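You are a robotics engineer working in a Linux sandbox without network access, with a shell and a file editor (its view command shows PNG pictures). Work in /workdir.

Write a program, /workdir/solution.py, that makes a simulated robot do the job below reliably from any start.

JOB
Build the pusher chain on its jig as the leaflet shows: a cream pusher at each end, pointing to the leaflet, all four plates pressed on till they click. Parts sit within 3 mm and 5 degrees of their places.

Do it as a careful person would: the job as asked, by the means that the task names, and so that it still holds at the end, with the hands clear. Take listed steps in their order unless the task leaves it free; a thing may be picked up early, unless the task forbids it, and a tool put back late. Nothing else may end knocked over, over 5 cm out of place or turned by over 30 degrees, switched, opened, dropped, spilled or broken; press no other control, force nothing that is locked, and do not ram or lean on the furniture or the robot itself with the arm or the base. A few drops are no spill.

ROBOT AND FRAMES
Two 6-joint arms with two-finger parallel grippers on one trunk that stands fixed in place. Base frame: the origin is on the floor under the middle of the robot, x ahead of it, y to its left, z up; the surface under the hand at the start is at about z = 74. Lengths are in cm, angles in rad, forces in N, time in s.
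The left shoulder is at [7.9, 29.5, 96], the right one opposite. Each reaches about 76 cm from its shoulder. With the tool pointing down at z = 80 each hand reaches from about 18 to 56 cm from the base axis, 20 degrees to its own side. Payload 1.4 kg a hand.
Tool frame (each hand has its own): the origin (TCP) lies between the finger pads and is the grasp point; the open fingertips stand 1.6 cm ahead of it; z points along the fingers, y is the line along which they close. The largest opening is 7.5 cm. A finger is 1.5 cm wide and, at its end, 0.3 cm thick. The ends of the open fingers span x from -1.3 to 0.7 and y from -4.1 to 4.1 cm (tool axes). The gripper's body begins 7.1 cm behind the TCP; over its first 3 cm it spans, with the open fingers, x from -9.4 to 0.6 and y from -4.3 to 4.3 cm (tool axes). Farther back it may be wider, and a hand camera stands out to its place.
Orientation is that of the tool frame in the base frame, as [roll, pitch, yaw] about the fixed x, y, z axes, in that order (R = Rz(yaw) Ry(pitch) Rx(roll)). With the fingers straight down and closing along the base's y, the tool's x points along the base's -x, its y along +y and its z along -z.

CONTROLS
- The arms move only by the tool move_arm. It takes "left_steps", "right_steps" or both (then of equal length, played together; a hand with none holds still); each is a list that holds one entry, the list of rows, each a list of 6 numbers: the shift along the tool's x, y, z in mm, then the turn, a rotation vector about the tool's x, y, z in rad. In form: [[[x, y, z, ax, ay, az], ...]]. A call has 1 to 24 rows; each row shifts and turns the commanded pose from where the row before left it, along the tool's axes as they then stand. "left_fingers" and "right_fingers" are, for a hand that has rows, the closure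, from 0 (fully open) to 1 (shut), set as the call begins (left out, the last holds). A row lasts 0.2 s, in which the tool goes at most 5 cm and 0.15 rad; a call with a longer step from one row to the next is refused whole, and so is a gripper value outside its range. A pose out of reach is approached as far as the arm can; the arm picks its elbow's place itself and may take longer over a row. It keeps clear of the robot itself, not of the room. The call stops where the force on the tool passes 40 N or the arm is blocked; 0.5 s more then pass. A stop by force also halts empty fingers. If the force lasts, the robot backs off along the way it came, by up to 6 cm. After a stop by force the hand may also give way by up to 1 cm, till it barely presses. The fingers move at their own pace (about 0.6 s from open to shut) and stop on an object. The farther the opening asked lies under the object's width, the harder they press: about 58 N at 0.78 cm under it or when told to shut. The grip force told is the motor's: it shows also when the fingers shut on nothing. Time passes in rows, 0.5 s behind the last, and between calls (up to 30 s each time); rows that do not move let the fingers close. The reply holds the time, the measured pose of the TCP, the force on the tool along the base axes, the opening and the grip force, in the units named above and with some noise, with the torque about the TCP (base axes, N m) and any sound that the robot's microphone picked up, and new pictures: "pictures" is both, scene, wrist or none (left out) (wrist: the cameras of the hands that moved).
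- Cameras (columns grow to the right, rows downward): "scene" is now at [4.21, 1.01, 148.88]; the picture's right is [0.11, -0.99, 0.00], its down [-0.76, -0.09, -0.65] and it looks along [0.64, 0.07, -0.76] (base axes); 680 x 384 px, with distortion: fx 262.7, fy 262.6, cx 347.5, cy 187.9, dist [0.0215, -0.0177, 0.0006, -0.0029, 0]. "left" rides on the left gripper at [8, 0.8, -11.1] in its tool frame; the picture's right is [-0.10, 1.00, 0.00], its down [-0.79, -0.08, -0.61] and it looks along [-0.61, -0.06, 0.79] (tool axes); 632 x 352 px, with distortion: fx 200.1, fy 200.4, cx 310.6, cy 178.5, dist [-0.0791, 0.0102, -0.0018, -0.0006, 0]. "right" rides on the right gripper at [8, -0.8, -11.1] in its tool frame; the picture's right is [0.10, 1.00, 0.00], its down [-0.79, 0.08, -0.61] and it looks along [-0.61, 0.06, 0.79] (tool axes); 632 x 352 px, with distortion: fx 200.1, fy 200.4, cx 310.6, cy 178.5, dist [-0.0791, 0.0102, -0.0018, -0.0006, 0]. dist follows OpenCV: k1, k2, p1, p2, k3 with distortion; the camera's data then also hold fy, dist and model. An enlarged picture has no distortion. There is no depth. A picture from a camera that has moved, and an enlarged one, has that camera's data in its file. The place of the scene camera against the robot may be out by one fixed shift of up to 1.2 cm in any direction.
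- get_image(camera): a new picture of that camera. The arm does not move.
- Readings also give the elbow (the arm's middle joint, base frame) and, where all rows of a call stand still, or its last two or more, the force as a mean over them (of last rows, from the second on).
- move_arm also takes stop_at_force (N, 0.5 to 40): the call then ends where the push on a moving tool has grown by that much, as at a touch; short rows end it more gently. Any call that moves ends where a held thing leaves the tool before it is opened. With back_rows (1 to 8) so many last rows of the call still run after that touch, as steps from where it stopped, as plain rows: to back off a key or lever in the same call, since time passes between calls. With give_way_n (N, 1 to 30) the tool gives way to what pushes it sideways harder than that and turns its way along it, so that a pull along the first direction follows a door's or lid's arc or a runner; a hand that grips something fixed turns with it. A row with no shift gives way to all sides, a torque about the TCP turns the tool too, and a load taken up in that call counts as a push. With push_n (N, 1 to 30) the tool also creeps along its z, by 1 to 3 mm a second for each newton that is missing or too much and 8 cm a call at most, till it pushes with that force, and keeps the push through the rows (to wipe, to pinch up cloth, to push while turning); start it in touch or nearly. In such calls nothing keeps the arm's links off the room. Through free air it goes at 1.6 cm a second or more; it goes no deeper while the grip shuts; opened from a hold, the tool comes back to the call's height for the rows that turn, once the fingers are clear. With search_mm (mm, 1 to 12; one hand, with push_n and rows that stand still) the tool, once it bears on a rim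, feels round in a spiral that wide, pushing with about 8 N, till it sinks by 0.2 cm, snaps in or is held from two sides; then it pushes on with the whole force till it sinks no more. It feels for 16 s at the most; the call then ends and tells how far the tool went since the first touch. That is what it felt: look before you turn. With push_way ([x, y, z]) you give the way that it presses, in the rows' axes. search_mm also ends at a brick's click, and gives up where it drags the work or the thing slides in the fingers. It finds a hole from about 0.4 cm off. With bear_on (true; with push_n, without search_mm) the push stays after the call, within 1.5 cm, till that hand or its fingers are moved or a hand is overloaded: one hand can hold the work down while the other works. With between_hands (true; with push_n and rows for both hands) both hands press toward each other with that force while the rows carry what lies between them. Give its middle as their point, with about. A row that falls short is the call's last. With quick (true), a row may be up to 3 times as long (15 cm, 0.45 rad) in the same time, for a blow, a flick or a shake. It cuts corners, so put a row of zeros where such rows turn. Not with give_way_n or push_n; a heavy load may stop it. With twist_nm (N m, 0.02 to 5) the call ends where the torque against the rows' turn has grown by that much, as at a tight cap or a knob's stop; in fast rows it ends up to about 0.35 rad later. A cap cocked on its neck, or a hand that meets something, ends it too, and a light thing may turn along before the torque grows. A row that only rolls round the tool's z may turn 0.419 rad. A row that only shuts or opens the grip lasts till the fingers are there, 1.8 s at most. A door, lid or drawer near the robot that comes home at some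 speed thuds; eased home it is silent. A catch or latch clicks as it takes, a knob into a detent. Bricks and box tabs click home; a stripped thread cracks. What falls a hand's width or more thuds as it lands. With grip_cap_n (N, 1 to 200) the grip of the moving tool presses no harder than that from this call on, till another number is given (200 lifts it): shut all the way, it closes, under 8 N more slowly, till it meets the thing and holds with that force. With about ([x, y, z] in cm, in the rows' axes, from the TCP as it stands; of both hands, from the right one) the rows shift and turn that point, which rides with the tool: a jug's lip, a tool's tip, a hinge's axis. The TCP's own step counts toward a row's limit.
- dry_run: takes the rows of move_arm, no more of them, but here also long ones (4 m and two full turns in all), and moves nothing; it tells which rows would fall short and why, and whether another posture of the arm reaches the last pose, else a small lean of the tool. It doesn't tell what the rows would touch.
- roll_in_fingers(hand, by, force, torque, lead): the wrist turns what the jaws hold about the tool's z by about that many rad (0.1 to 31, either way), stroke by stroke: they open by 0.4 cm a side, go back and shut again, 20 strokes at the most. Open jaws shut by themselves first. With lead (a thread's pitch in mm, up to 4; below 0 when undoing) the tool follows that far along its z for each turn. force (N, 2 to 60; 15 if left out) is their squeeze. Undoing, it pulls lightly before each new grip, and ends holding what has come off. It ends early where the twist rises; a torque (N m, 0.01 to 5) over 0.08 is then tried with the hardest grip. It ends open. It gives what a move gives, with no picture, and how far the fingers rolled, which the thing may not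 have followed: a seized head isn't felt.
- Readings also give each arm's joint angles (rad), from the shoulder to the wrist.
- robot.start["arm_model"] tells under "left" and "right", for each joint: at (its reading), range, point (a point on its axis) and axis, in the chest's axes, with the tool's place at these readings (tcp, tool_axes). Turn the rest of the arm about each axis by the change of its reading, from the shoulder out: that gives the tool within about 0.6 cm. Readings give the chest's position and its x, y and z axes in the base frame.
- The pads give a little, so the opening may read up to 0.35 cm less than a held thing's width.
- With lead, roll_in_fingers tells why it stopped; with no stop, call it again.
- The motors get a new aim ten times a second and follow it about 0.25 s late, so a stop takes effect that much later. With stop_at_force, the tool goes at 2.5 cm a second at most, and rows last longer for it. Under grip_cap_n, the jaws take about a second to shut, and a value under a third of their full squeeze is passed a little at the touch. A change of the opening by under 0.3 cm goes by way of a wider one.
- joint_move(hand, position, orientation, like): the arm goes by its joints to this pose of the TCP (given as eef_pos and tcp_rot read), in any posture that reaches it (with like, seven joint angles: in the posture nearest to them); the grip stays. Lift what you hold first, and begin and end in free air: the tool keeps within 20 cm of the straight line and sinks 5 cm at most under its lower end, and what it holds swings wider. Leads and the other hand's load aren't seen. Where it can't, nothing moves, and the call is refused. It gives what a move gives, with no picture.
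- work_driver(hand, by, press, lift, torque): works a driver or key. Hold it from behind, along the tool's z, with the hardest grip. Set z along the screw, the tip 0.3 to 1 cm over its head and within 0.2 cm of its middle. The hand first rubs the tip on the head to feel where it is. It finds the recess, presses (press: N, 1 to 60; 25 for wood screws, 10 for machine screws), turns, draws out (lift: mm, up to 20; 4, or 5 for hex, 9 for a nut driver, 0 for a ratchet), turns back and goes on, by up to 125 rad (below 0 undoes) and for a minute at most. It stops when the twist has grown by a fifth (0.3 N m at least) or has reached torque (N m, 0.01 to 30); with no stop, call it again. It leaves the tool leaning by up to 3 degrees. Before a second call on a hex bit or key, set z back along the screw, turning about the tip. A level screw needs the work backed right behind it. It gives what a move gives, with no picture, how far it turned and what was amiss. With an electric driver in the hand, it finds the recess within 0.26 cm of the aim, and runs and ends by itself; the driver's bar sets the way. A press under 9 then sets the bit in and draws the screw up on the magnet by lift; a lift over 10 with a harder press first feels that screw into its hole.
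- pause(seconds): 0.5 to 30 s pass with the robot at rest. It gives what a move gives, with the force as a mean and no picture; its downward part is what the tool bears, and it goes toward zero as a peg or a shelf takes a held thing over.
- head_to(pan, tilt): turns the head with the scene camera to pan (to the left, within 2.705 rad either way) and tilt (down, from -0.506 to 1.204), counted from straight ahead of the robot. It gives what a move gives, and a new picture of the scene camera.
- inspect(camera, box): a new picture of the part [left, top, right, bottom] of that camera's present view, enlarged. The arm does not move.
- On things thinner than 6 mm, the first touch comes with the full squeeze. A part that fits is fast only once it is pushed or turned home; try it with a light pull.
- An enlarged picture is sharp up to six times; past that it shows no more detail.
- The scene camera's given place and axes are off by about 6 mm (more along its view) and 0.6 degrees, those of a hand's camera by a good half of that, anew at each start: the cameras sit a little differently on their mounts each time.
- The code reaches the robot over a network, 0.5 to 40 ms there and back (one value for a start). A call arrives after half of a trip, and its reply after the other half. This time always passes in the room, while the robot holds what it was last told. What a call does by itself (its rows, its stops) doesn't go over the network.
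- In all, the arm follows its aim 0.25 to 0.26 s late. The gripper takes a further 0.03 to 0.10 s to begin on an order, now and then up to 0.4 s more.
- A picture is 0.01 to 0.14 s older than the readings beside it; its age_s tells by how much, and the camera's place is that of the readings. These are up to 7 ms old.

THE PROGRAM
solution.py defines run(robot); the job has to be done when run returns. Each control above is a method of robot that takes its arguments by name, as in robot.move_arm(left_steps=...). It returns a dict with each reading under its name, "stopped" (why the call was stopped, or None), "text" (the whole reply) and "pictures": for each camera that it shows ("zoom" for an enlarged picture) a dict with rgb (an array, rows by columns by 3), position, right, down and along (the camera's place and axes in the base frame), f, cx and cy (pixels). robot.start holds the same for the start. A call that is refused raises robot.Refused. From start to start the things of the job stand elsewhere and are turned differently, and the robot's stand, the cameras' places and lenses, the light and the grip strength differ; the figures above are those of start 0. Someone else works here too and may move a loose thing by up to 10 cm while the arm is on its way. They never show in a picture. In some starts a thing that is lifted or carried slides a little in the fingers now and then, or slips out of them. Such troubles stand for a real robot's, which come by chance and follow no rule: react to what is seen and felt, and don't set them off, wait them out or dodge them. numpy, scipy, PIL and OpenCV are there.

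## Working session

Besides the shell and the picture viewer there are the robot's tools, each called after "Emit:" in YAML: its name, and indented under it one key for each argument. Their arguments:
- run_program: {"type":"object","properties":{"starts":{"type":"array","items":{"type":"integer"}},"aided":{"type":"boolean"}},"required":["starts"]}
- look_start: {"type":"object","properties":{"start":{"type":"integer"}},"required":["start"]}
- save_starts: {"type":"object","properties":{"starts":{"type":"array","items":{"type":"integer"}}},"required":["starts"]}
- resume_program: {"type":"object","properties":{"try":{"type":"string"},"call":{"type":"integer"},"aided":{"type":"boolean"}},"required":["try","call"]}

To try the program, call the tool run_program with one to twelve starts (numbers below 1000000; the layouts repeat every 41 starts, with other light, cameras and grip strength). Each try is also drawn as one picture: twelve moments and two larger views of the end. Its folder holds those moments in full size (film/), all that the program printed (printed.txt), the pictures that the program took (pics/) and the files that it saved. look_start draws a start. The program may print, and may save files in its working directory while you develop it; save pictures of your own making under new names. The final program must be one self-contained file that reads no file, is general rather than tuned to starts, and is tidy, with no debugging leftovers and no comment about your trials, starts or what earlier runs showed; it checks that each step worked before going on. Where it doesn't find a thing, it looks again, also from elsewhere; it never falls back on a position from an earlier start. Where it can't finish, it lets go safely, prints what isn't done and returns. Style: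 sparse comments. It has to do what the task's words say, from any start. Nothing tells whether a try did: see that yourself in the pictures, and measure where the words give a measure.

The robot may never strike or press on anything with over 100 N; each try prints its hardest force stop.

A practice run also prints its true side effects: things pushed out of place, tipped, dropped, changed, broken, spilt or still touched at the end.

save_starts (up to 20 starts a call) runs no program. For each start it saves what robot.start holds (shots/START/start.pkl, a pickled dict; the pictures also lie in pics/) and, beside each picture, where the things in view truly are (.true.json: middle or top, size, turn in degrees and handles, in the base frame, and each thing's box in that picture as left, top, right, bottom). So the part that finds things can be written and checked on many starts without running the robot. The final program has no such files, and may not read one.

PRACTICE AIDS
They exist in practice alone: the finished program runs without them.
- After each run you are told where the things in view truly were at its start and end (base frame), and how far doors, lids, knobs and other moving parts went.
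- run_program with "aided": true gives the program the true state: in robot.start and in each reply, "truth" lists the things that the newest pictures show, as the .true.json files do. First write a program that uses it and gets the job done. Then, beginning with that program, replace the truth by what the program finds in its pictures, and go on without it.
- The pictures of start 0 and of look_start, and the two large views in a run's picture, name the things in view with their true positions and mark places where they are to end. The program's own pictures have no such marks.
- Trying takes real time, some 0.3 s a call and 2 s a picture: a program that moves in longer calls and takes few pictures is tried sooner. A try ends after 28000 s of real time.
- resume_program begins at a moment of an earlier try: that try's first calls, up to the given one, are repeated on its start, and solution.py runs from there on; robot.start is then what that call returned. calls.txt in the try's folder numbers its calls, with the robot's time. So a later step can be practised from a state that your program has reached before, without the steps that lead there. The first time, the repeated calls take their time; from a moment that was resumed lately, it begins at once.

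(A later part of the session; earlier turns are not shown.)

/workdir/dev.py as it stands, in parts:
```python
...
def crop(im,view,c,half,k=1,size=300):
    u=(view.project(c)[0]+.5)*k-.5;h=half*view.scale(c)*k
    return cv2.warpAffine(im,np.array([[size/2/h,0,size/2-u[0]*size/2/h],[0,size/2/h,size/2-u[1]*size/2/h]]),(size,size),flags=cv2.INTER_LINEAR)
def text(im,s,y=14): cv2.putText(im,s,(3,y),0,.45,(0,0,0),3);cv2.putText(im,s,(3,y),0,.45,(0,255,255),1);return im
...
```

Emit:
run_program:
  starts: [31,32,33,34,35,36,37,38,39,40]

```text
start 31: the program ran to its end; ended at 1256 s after 1030 calls; force stops 0; side effects: none; picture: runs/033_start31/film.png
truly, at the start (base frame, cm): pin link middle [47.8, 31.7, 75.4], turned 19.0 degrees; inner link middle [37.9, -16.0, 74.9], turned -65.0 degrees; pin link middle [33.5, 26.4, 75.4], turned -36.0 degrees; inner link middle [39.8, -36.8, 74.9], turned -118.0 degrees; pin link middle [39.3, 38.6, 75.4], turned 1.0 degrees; inner link middle [49.1, -17.7, 74.9], turned 24.0 degrees; pin link middle [29.7, 32.1, 75.4], turned 177.0 degrees; inner link middle [37.9, -26.3, 74.9], turned 22.0 degrees; pusher plate middle [42.2, 1.6, 75.5], turned 54.0 degrees; plain plate middle [49.3, 13.7, 75.6], turned 174.0 degrees; plain plate middle [44.9, -6.8, 75.5], turned 138.0 degrees; pusher plate middle [29.1, -2.1, 76.0], turned -158.0 degrees
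truly, at the end (base frame, cm): pin link middle [47.5, 10.4, 76.6], turned 90.0 degrees; inner link middle [47.5, -7.6, 76.4], turned 90.0 degrees; pin link middle [47.5, 17.5, 76.6], turned -91.0 degrees; inner link middle [47.5, 13.9, 76.4], turned 90.0 degrees; pin link middle [47.5, -4.0, 76.6], turned -90.0 degrees; inner link middle [47.5, -0.4, 76.4], turned 90.0 degrees; pin link middle [47.5, 3.2, 76.6], turned -90.0 degrees; inner link middle [47.5, 6.8, 76.4], turned 89.0 degrees; pusher plate middle [50.3, -4.0, 78.0], turned -89.0 degrees; plain plate middle [47.5, 3.2, 77.5], turned 90.0 degrees; plain plate middle [47.5, 10.4, 77.5], turned -90.0 degrees; pusher plate middle [50.4, 17.5, 78.0], turned -90.0 degrees
The chain is built, and all four plates have clicked.

start 32: the program ran to its end; ended at 1228 s after 931 calls; force stops 0; side effects: none; picture: runs/033_start32/film.png
truly, at the start (base frame, cm): pin link middle [39.4, 29.8, 75.4], turned 39.0 degrees; inner link middle [43.9, -35.2, 74.9], turned -16.0 degrees; pin link middle [41.1, 19.9, 75.4], turned -174.0 degrees; inner link middle [23.6, -36.7, 74.9], turned 153.0 degrees; pin link middle [31.1, 17.4, 75.4], turned -126.0 degrees; inner link middle [36.9, -31.9, 74.9], turned 52.0 degrees; pin link middle [42.0, 37.4, 75.4], turned 15.0 degrees; inner link middle [27.8, -28.8, 74.9], turned 0.0 degrees; pusher plate middle [31.3, -1.6, 76.3], turned -80.0 degrees; plain plate middle [21.7, 4.7, 74.5], turned 14.0 degrees; plain plate middle [32.1, -24.2, 74.2], turned -10.0 degrees; pusher plate middle [36.0, -18.8, 75.5], turned 121.0 degrees; leaflet middle [62.4, -3.0, 87.3], turned -96.0 degrees
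truly, at the end (base frame, cm): pin link middle [42.5, -6.8, 76.6], turned 90.0 degrees; inner link middle [42.5, -10.3, 76.4], turned 91.0 degrees; pin link middle [42.5, 0.3, 76.6], turned -90.0 degrees; inner link middle [42.5, 3.9, 76.4], turned -90.0 degrees; pin link middle [42.5, 7.5, 76.6], turned -90.0 degrees; inner link middle [42.5, -3.2, 76.4], turned 89.0 degrees; pin link middle [42.5, -14.0, 76.6], turned -91.0 degrees; inner link middle [42.5, -17.6, 76.4], turned -89.0 degrees; pusher plate middle [45.3, 7.5, 78.0], turned -90.0 degrees; plain plate middle [42.5, 0.3, 77.5], turned -90.0 degrees; plain plate middle [42.5, -6.8, 77.5], turned 90.0 degrees; pusher plate middle [45.3, -14.0, 78.0], turned -91.0 degrees
Setback: the pin link has not gone down into its place
The chain is built, and all four plates have clicked.

start 33: the program ran to its end; ended at 1142 s after 894 calls; force stops 0; side effects: none; picture: runs/033_start33/film.png
truly, at the start (base frame, cm): pin link middle [44.7, 28.0, 75.4], turned 59.0 degrees; inner link middle [46.6, 2.1, 74.9], turned 74.0 degrees; pin link middle [37.7, 16.0, 75.4], turned -143.0 degrees; inner link middle [43.9, -44.1, 74.9], turned -53.0 degrees; pin link middle [54.9, 23.2, 75.4], turned -128.0 degrees; inner link middle [54.9, -31.3, 74.9], turned -58.0 degrees; pin link middle [32.6, 29.5, 75.4], turned 92.0 degrees; inner link middle [34.8, -36.9, 74.9], turned -91.0 degrees; pusher plate middle [50.0, 6.8, 75.9], turned -113.0 degrees; plain plate middle [31.7, 14.1, 74.2], turned -92.0 degrees; plain plate middle [54.1, -15.1, 75.6], turned 19.0 degrees; pusher plate middle [41.4, -7.1, 76.1], turned -151.0 degrees
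truly, at the end (base frame, cm): pin link middle [52.5, -6.8, 76.6], turned 90.0 degrees; inner link middle [52.5, 4.0, 76.4], turned 90.0 degrees; pin link middle [52.5, 7.5, 76.6], turned -90.0 degrees; inner link middle [52.5, -17.6, 76.4], turned -89.0 degrees; pin link middle [52.5, 0.4, 76.6], turned -91.0 degrees; inner link middle [52.5, -3.2, 76.4], turned 89.0 degrees; pin link middle [52.5, -14.0, 76.6], turned 90.0 degrees; inner link middle [52.5, -10.4, 76.4], turned 89.0 degrees; pusher plate middle [55.3, 7.5, 78.0], turned -90.0 degrees; plain plate middle [52.5, 0.4, 77.5], turned 89.0 degrees; plain plate middle [52.5, -6.8, 77.5], turned -90.0 degrees; pusher plate middle [55.3, -14.0, 78.0], turned -90.0 degrees
The chain is built, and all four plates have clicked.

start 34: the program ran to its end; ended at 1193 s after 924 calls; force stops 0; side effects: none; picture: runs/033_start34/film.png
truly, at the start (base frame, cm): pin link middle [48.1, 43.9, 75.4], turned -97.0 degrees; inner link middle [31.3, -29.7, 74.9], turned -12.0 degrees; pin link middle [49.3, 16.9, 75.4], turned -35.0 degrees; inner link middle [44.0, -26.7, 74.9], turned 50.0 degrees; pin link middle [41.9, 28.9, 75.4], turned -23.0 degrees; inner link middle [55.1, -24.4, 74.9], turned 56.0 degrees; pin link middle [59.9, 28.1, 75.4], turned -97.0 degrees; inner link middle [33.5, -40.1, 74.9], turned -13.0 degrees; pusher plate middle [27.3, 0.2, 74.9], turned -108.0 degrees; plain plate middle [50.0, 8.6, 75.5], turned 105.0 degrees; plain plate middle [40.5, -26.0, 74.2], turned 46.0 degrees; pusher plate middle [28.7, -15.6, 75.8], turned 43.0 degrees
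truly, at the end (base frame, cm): pin link middle [47.5, -14.0, 76.6], turned 90.0 degrees; inner link middle [47.5, -17.6, 76.4], turned 90.0 degrees; pin link middle [47.6, 7.6, 76.6], turned 90.0 degrees; inner link middle [47.5, -10.4, 76.4], turned 90.0 degrees; pin link middle [47.5, 0.4, 76.6], turned -90.0 degrees; inner link middle [47.5, 4.0, 76.4], turned 90.0 degrees; pin link middle [47.5, -6.8, 76.6], turned -89.0 degrees; inner link middle [47.5, -3.2, 76.4], turned 90.0 degrees; pusher plate middle [50.4, 7.6, 78.0], turned -90.0 degrees; plain plate middle [47.5, 0.4, 77.5], turned 90.0 degrees; plain plate middle [47.5, -6.8, 77.5], turned 91.0 degrees; pusher plate middle [50.4, -14.0, 78.0], turned -90.0 degrees
Setback: one plain plate is not where it was seen
The chain is built, and all four plates have clicked.

start 35: the program ran to its end; ended at 1171 s after 915 calls; force stops 0; side effects: none; picture: runs/033_start35/film.png
truly, at the start (base frame, cm): pin link middle [43.8, 34.7, 75.4], turned 176.0 degrees; inner link middle [36.6, -15.7, 74.9], turned 164.0 degrees; pin link middle [33.6, 36.0, 75.4], turned -95.0 degrees; inner link middle [37.6, -23.5, 74.9], turned -179.0 degrees; pin link middle [38.1, 37.7, 75.4], turned 94.0 degrees; inner link middle [26.5, -23.9, 74.9], turned 105.0 degrees; pin link middle [62.0, 44.5, 75.4], turned -51.0 degrees; inner link middle [57.0, -16.0, 74.9], turned -37.0 degrees; pusher plate middle [28.0, 12.5, 75.5], turned -113.0 degrees; plain plate middle [48.0, 13.2, 75.6], turned 100.0 degrees; plain plate middle [38.8, -9.2, 74.2], turned 27.0 degrees; pusher plate middle [47.5, 4.3, 76.1], turned 147.0 degrees
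truly, at the end (base frame, cm): pin link middle [47.5, 22.5, 76.6], turned 90.0 degrees; inner link middle [47.5, -2.5, 76.4], turned -90.0 degrees; pin link middle [47.5, 15.4, 76.6], turned -90.0 degrees; inner link middle [47.5, 4.6, 76.4], turned -90.0 degrees; pin link middle [47.5, 8.2, 76.6], turned 90.0 degrees; inner link middle [47.5, 18.9, 76.4], turned -91.0 degrees; pin link middle [47.5, 1.0, 76.6], turned -90.0 degrees; inner link middle [47.5, 11.8, 76.4], turned 90.0 degrees; pusher plate middle [50.3, 1.1, 78.0], turned -90.0 degrees; plain plate middle [47.5, 8.2, 77.5], turned 90.0 degrees; plain plate middle [47.5, 15.4, 77.5], turned -90.0 degrees; pusher plate middle [50.3, 22.5, 78.0], turned -91.0 degrees
The chain is built, and all four plates have clicked.

start 36: the program ran to its end; ended at 1665 s after 1162 calls; force stops 0; side effects: none; picture: runs/033_start36/film.png
truly, at the start (base frame, cm): pin link middle [42.8, 40.8, 75.4], turned -55.0 degrees; inner link middle [37.7, -24.5, 74.9], turned 66.0 degrees; pin link middle [30.6, -0.5, 75.4], turned -69.0 degrees; inner link middle [57.7, -46.2, 74.9], turned 124.0 degrees; pin link middle [40.8, 28.1, 75.4], turned 156.0 degrees; inner link middle [39.2, -43.1, 74.9], turned -13.0 degrees; pin link middle [54.9, 32.9, 75.4], turned 70.0 degrees; inner link middle [53.1, -31.1, 74.9], turned -112.0 degrees; pusher plate middle [38.7, -0.1, 75.8], turned -155.0 degrees; plain plate middle [54.3, 7.8, 75.6], turned 65.0 degrees; plain plate middle [51.1, -13.4, 75.6], turned 93.0 degrees; pusher plate middle [50.3, -3.4, 76.1], turned -179.0 degrees
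truly, at the end (base frame, cm): pin link middle [52.5, 5.4, 76.6], turned -90.0 degrees; inner link middle [52.5, -5.4, 76.4], turned -90.0 degrees; pin link middle [52.5, 12.5, 76.6], turned 90.0 degrees; inner link middle [52.5, 1.8, 76.4], turned -90.0 degrees; pin link middle [52.5, -9.0, 76.6], turned 90.0 degrees; inner link middle [52.5, 9.0, 76.4], turned 90.0 degrees; pin link middle [52.5, -1.8, 76.6], turned 90.0 degrees; inner link middle [52.5, -12.6, 76.4], turned 90.0 degrees; pusher plate middle [55.3, 12.6, 78.0], turned -89.0 degrees; plain plate middle [52.5, 5.4, 77.5], turned -90.0 degrees; plain plate middle [52.5, -1.8, 77.5], turned -90.0 degrees; pusher plate middle [55.3, -9.0, 78.0], turned -90.0 degrees
Setback: one plain plate is not where it was seen
Setback: one plain plate is not where it was seen
Setback: one plain plate is not where it was seen
Setback: the pin link has not gone down into its place
Setback: the pin link does not sit in the fingers as it should
The chain is built, and all four plates have clicked.

start 37: the program ran to its end; ended at 1215 s after 1006 calls; force stops 0; side effects: none; picture: runs/033_start37/film.png
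truly, at the start (base frame, cm): pin link middle [44.7, 44.1, 75.4], turned 2.0 degrees; inner link middle [51.7, -41.8, 74.9], turned 18.0 degrees; pin link middle [43.4, 38.1, 75.4], turned 40.0 degrees; inner link middle [56.5, -33.9, 74.9], turned -114.0 degrees; pin link middle [46.1, 28.9, 75.4], turned -96.0 degrees; inner link middle [42.4, -26.8, 74.9], turned 163.0 degrees; pin link middle [34.8, 40.8, 75.4], turned 173.0 degrees; inner link middle [54.1, -15.2, 74.9], turned -145.0 degrees; pusher plate middle [43.2, 6.4, 75.3], turned 118.0 degrees; plain plate middle [43.7, 18.5, 74.7], turned 27.0 degrees; plain plate middle [39.7, -8.4, 74.8], turned 74.0 degrees; pusher plate middle [31.9, -1.2, 75.4], turned -65.0 degrees; leaflet middle [69.3, 16.8, 87.3], turned -90.0 degrees
truly, at the end (base frame, cm): pin link middle [52.5, -4.0, 76.6], turned -90.0 degrees; inner link middle [52.5, 6.8, 76.4], turned 90.0 degrees; pin link middle [52.5, 10.3, 76.6], turned 89.0 degrees; inner link middle [52.5, -7.6, 76.4], turned -90.0 degrees; pin link middle [52.5, 17.6, 76.6], turned -90.0 degrees; inner link middle [52.5, -0.4, 76.4], turned 89.0 degrees; pin link middle [52.5, 3.2, 76.6], turned 91.0 degrees; inner link middle [52.5, 13.9, 76.4], turned -90.0 degrees; pusher plate middle [55.3, -4.0, 78.0], turned -90.0 degrees; plain plate middle [52.5, 10.3, 77.5], turned 89.0 degrees; plain plate middle [52.5, 3.2, 77.5], turned 90.0 degrees; pusher plate middle [55.3, 17.6, 78.0], turned -90.0 degrees
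Setback: one inner link is not where it was seen
The chain is built, and all four plates have clicked.

start 38: the program ran to its end; ended at 1238 s after 913 calls; force stops 0; side effects: none; picture: runs/033_start38/film.png
truly, at the start (base frame, cm): pin link middle [24.0, 35.6, 75.4], turned -143.0 degrees; inner link middle [34.2, -45.5, 74.9], turned -14.0 degrees; pin link middle [35.2, 21.9, 75.4], turned -22.0 degrees; inner link middle [36.4, -51.2, 74.9], turned 97.0 degrees; pin link middle [36.8, 12.5, 75.4], turned -37.0 degrees; inner link middle [49.5, -32.2, 74.9], turned -21.0 degrees; pin link middle [33.5, 27.9, 75.4], turned -144.0 degrees; inner link middle [31.1, -35.4, 74.9], turned -15.0 degrees; pusher plate middle [41.1, -5.3, 76.1], turned 135.0 degrees; plain plate middle [42.3, 4.1, 75.6], turned 111.0 degrees; plain plate middle [40.8, -29.4, 74.2], turned -168.0 degrees; pusher plate middle [35.3, -20.0, 74.9], turned -34.0 degrees
truly, at the end (base frame, cm): pin link middle [42.5, -19.0, 76.6], turned 89.0 degrees; inner link middle [42.5, -22.6, 76.4], turned 90.0 degrees; pin link middle [42.5, -4.6, 76.6], turned 90.0 degrees; inner link middle [42.5, -1.0, 76.4], turned -90.0 degrees; pin link middle [42.5, 2.6, 76.6], turned 90.0 degrees; inner link middle [42.5, -15.4, 76.4], turned 90.0 degrees; pin link middle [42.5, -11.8, 76.6], turned -90.0 degrees; inner link middle [42.5, -8.2, 76.4], turned 90.0 degrees; pusher plate middle [45.3, 2.5, 78.0], turned -90.0 degrees; plain plate middle [42.5, -4.6, 77.5], turned 90.0 degrees; plain plate middle [42.5, -11.8, 77.5], turned -90.0 degrees; pusher plate middle [45.3, -19.0, 78.0], turned -91.0 degrees
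Setback: the left arm fell short: stopped in row 9 (left hand): the held thing left the tool; the commanded pose is now the measured one
Setback: no hand can get at one plain plate
The chain is built, and all four plates have clicked.

start 39: the program ran to its end; ended at 1188 s after 901 calls; force stops 0; side effects: none; picture: runs/033_start39/film.png
truly, at the start (base frame, cm): pin link middle [52.9, 22.4, 75.4], turned 150.0 degrees; inner link middle [42.4, -37.3, 74.9], turned 118.0 degrees; pin link middle [41.9, 13.3, 75.4], turned 8.0 degrees; inner link middle [50.4, -38.6, 74.9], turned 141.0 degrees; pin link middle [33.7, 9.7, 75.4], turned 54.0 degrees; inner link middle [29.0, -35.6, 74.9], turned 30.0 degrees; pin link middle [49.0, 11.6, 75.4], turned 169.0 degrees; inner link middle [39.3, -43.9, 74.9], turned 40.0 degrees; pusher plate middle [27.8, -19.0, 75.1], turned 178.0 degrees; plain plate middle [25.5, 0.7, 74.2], turned 134.0 degrees; plain plate middle [35.9, -30.2, 74.2], turned 124.0 degrees; pusher plate middle [36.4, -24.9, 75.4], turned -153.0 degrees
truly, at the end (base frame, cm): pin link middle [47.5, 2.6, 76.6], turned 89.0 degrees; inner link middle [47.5, -8.2, 76.4], turned -89.0 degrees; pin link middle [47.5, -4.6, 76.6], turned -90.0 degrees; inner link middle [47.5, -1.0, 76.4], turned -90.0 degrees; pin link middle [47.5, -19.0, 76.6], turned -90.0 degrees; inner link middle [47.5, -15.4, 76.4], turned 90.0 degrees; pin link middle [47.5, -11.9, 76.6], turned -90.0 degrees; inner link middle [47.5, -22.6, 76.4], turned -90.0 degrees; pusher plate middle [50.3, 2.5, 78.0], turned -91.0 degrees; plain plate middle [47.5, -4.6, 77.5], turned 90.0 degrees; plain plate middle [47.5, -11.9, 77.5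], turned 90.0 degrees; pusher plate middle [50.3, -19.0, 78.0], turned -90.0 degrees
Setback: one pin link is not where it was seen
The chain is built, and all four plates have clicked.

start 40: the program ran to its end; ended at 1022 s after 815 calls; force stops 0; side effects: none; picture: runs/033_start40/film.png
truly, at the start (base frame, cm): pin link middle [31.7, 15.4, 75.4], turned -63.0 degrees; inner link middle [48.6, -30.2, 74.9], turned 29.0 degrees; pin link middle [55.6, 32.6, 75.4], turned 142.0 degrees; inner link middle [33.1, -34.9, 74.9], turned 146.0 degrees; pin link middle [58.2, 40.5, 75.4], turned 92.0 degrees; inner link middle [55.4, -24.7, 74.9], turned -139.0 degrees; pin link middle [38.1, 35.1, 75.4], turned -105.0 degrees; inner link middle [65.4, -35.0, 74.9], turned 68.0 degrees; pusher plate middle [45.0, 7.9, 74.8], turned 172.0 degrees; plain plate middle [37.8, 17.4, 74.5], turned 67.0 degrees; plain plate middle [44.0, -14.2, 74.6], turned 138.0 degrees; pusher plate middle [41.9, -6.3, 76.1], turned -62.0 degrees
truly, at the end (base frame, cm): pin link middle [52.5, 12.5, 76.6], turned -90.0 degrees; inner link middle [52.5, -12.5, 76.4], turned -90.0 degrees; pin link middle [52.5, 5.3, 76.6], turned 90.0 degrees; inner link middle [52.5, -5.4, 76.4], turned 89.0 degrees; pin link middle [52.5, -8.9, 76.6], turned 90.0 degrees; inner link middle [52.5, 8.9, 76.4], turned 90.0 degrees; pin link middle [52.5, -1.8, 76.6], turned -90.0 degrees; inner link middle [52.5, 1.8, 76.4], turned 91.0 degrees; pusher plate middle [55.4, 12.5, 78.0], turned -90.0 degrees; plain plate middle [52.5, 5.3, 77.5], turned -90.0 degrees; plain plate middle [52.5, -1.8, 77.5], turned -90.0 degrees; pusher plate middle [55.3, -8.9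, 78.0], turned -90.0 degrees
The chain is built, and all four plates have clicked.
```

View /workdir/runs/033_start36/film.png

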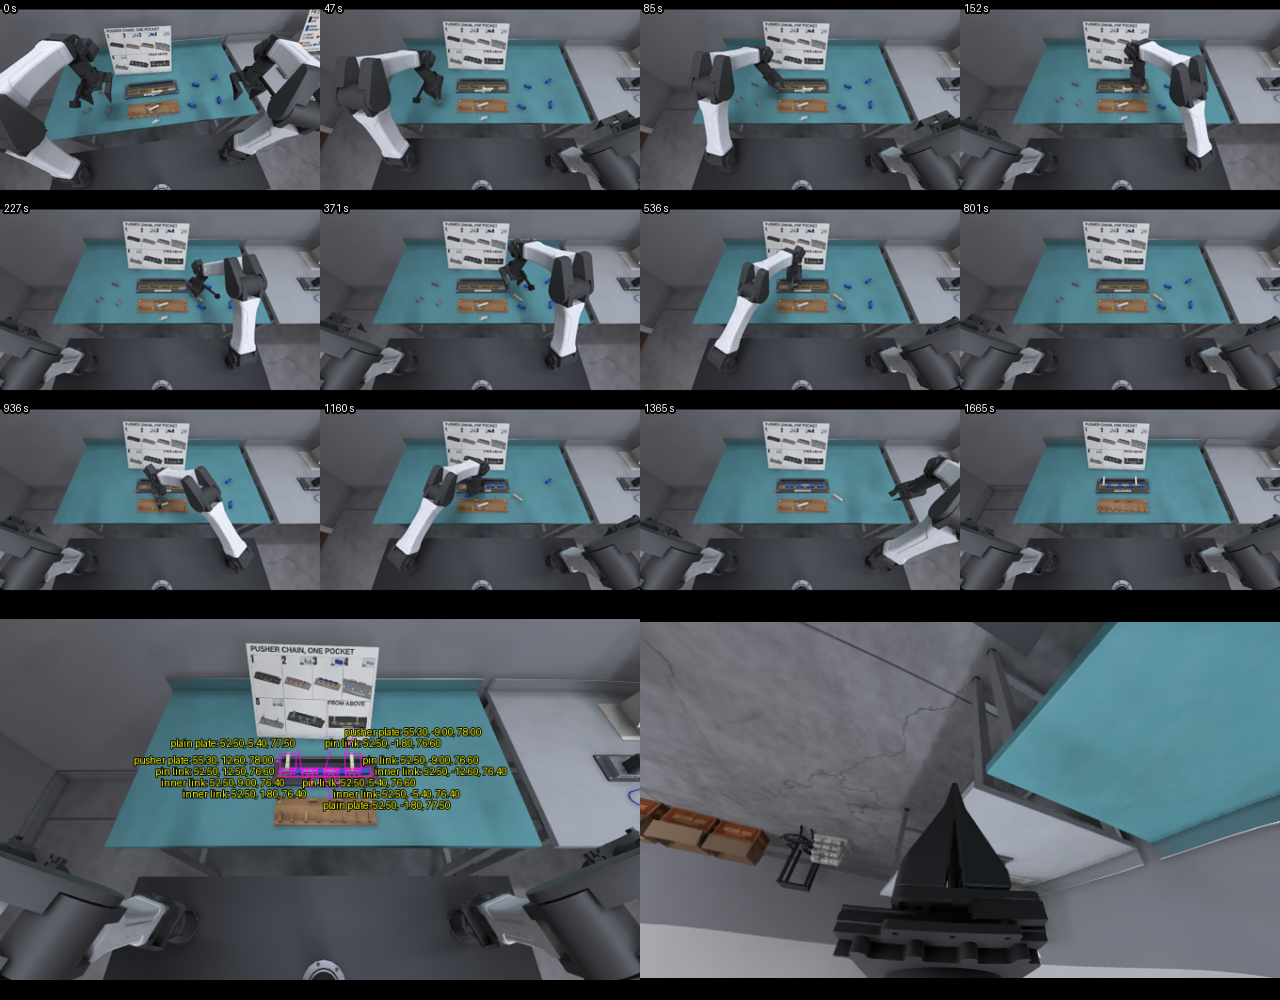

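View /workdir/runs/033_start38/film.png

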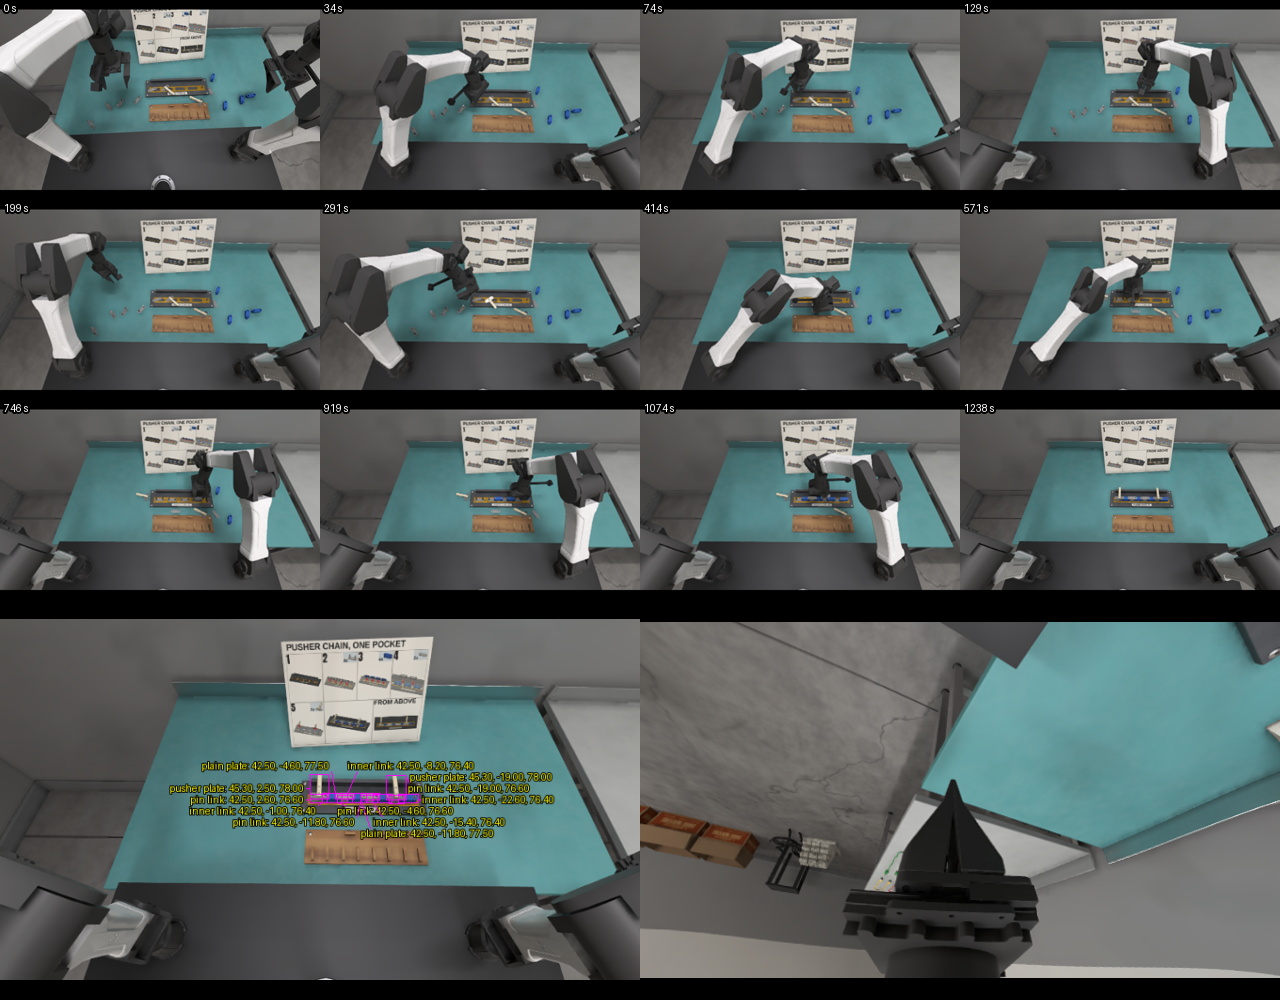

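```bash
cd /workdir && ls runs/033_start38 runs/033_start38/film | head -40; for s in 31 32 33 34 35 36 37 38 39 40; do echo "== $s"; cat runs/033_start$s/printed.txt | cut -c1-200; done; head -5 runs/033_start38/calls.txt; grep -i -c "thud" runs/033_start*/calls.txt
```

```text
runs/033_start38:
calls.txt
film
film.png
pics
printed.txt
solution.py

runs/033_start38/film:
00_0s.png
01_34s.png
02_74s.png
03_129s.png
04_199s.png
05_291s.png
06_414s.png
07_571s.png
08_746s.png
09_919s.png
10_1074s.png
11_1238s.png
== 31
The chain is built, and all four plates have clicked.
== 32
Setback: the pin link has not gone down into its place
The chain is built, and all four plates have clicked.
== 33
The chain is built, and all four plates have clicked.
== 34
Setback: one plain plate is not where it was seen
The chain is built, and all four plates have clicked.
== 35
The chain is built, and all four plates have clicked.
== 36
Setback: one plain plate is not where it was seen
Setback: one plain plate is not where it was seen
Setback: one plain plate is not where it was seen
Setback: the pin link has not gone down into its place
Setback: the pin link does not sit in the fingers as it should
The chain is built, and all four plates have clicked.
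== 37
Setback: one inner link is not where it was seen
The chain is built, and all four plates have clicked.
== 38
Setback: the left arm fell short: stopped in row 9 (left hand): the held thing left the tool; the commanded pose is now the measured one
Setback: no hand can get at one plain plate
The chain is built, and all four plates have clicked.
== 39
Setback: one pin link is not where it was seen
The chain is built, and all four plates have clicked.
== 40
The chain is built, and all four plates have clicked.
1 5.6 s move_arm
2 7.5 s move_arm
3 10.9 s move_arm
4 12.0 s head_to
5 12.3 s inspect
runs/033_start31/calls.txt:0
runs/033_start32/calls.txt:0
runs/033_start33/calls.txt:0
runs/033_start34/calls.txt:0
runs/033_start35/calls.txt:0
runs/033_start36/calls.txt:0
runs/033_start37/calls.txt:0
runs/033_start38/calls.txt:0
runs/033_start39/calls.txt:0
runs/033_start40/calls.txt:0
```

```bash
cd /workdir && cmp solution.py runs/033_start40/solution.py && echo same; python - <<'E'
import glob
from PIL import Image, ImageDraw
W,H=420,300
sheet=Image.new('RGB',(W*4,H*3))
for i,s in enumerate(range(31,41)):
    f=sorted(glob.glob(f'runs/033_start{s}/film/11_*.png'))[0]
    im=Image.open(f).convert('RGB'); w,h=im.size
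    c=im.crop((int(w*.30),int(h*.12),int(w*.74),int(h*.68))).resize((W,H),Image.LANCZOS)
    ImageDraw.Draw(c).text((5,5),str(s),fill='yellow')
    sheet.paste(c,((i%4)*W,(i//4)*H))
sheet.save('/tmp/ends.png')
E
grep -n "#" solution.py | grep -v "# -----" | head -30; grep -n "open(\|pickle\|np.load\|imread\|imwrite\|sleep" solution.py; head -20 solution.py
```

```text
same
106:# An edge is sought as a fall of this mix of red, green and blue from inside to outside.
107:# ANY and FAINT edges may be of any colour, and FAINT ones may be missing.
353:# Jig frame: origin on the table amid the four pockets, x toward the fixed pin, y toward the leaflet.
354:# Part frame: origin amid the underside, x along the link, a pusher's bar along y.
821:STIFFNESS = np.array([80, 80, 80, 10, 10, 10]) * 100  # N cm per rad
"""Builds the pusher chain on its jig. Lengths are in cm, angles in rad."""
import collections
import contextlib
import copy
import functools
import itertools

import cv2
import numpy as np
from scipy.spatial import ConvexHull
from scipy.spatial.transform import Rotation

DEG = np.pi / 180
TABLE = 74.0
UP = np.array([0.0, 0.0, 1.0])
RNG = np.random.default_rng(0)


# ---------------------------------------------------------------- geometry
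```

View /tmp/ends.png

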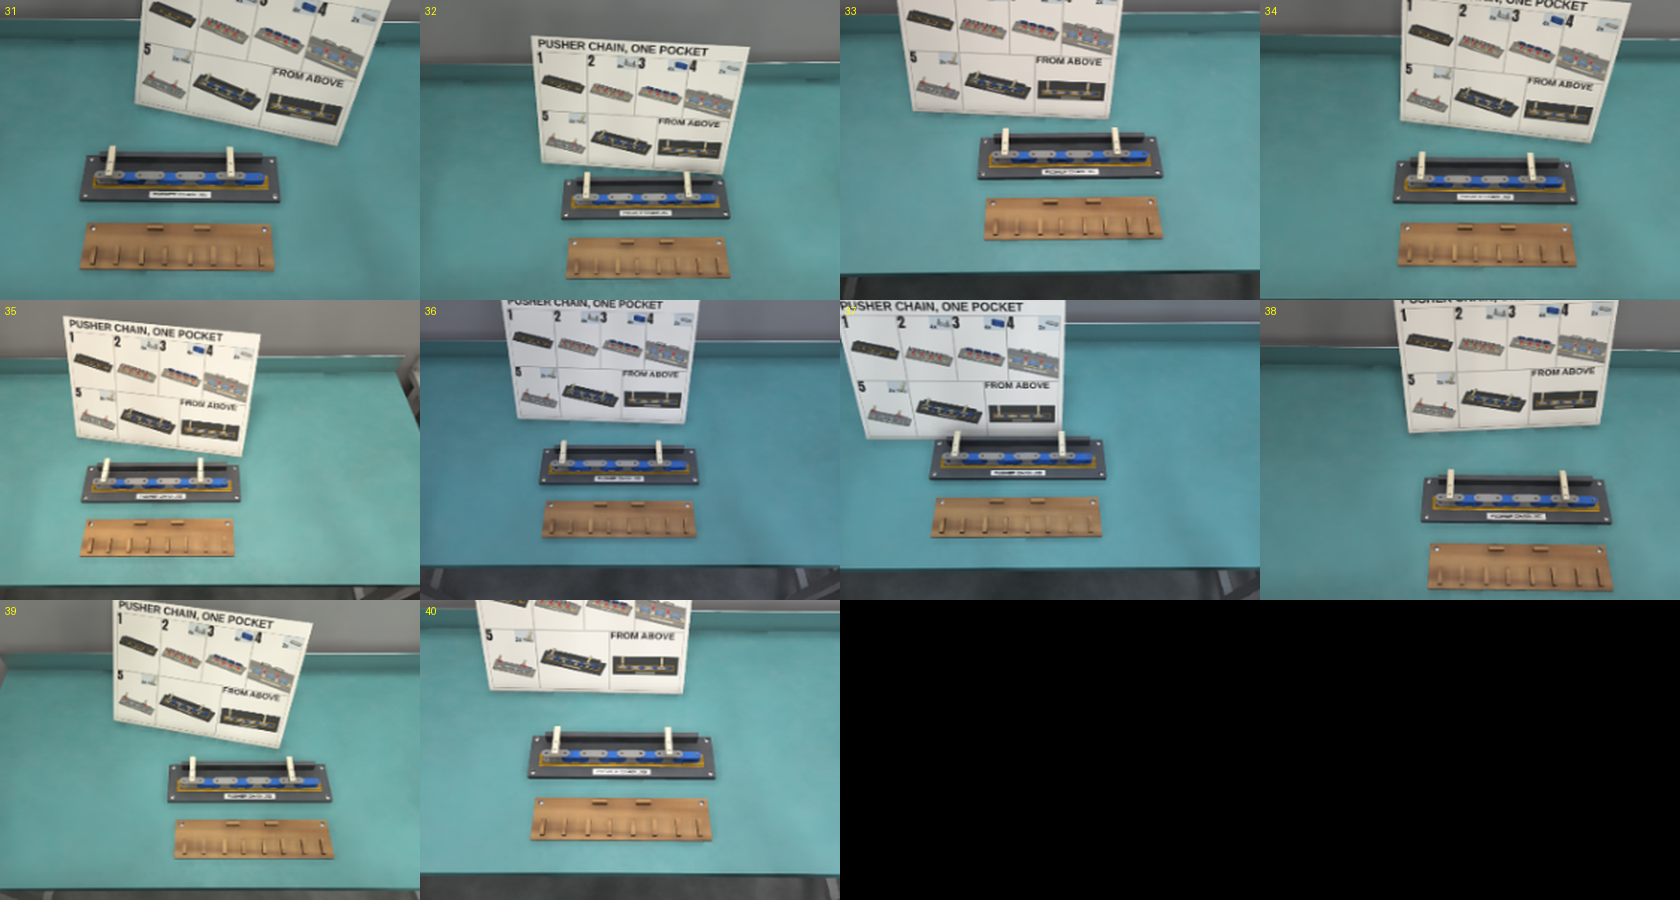

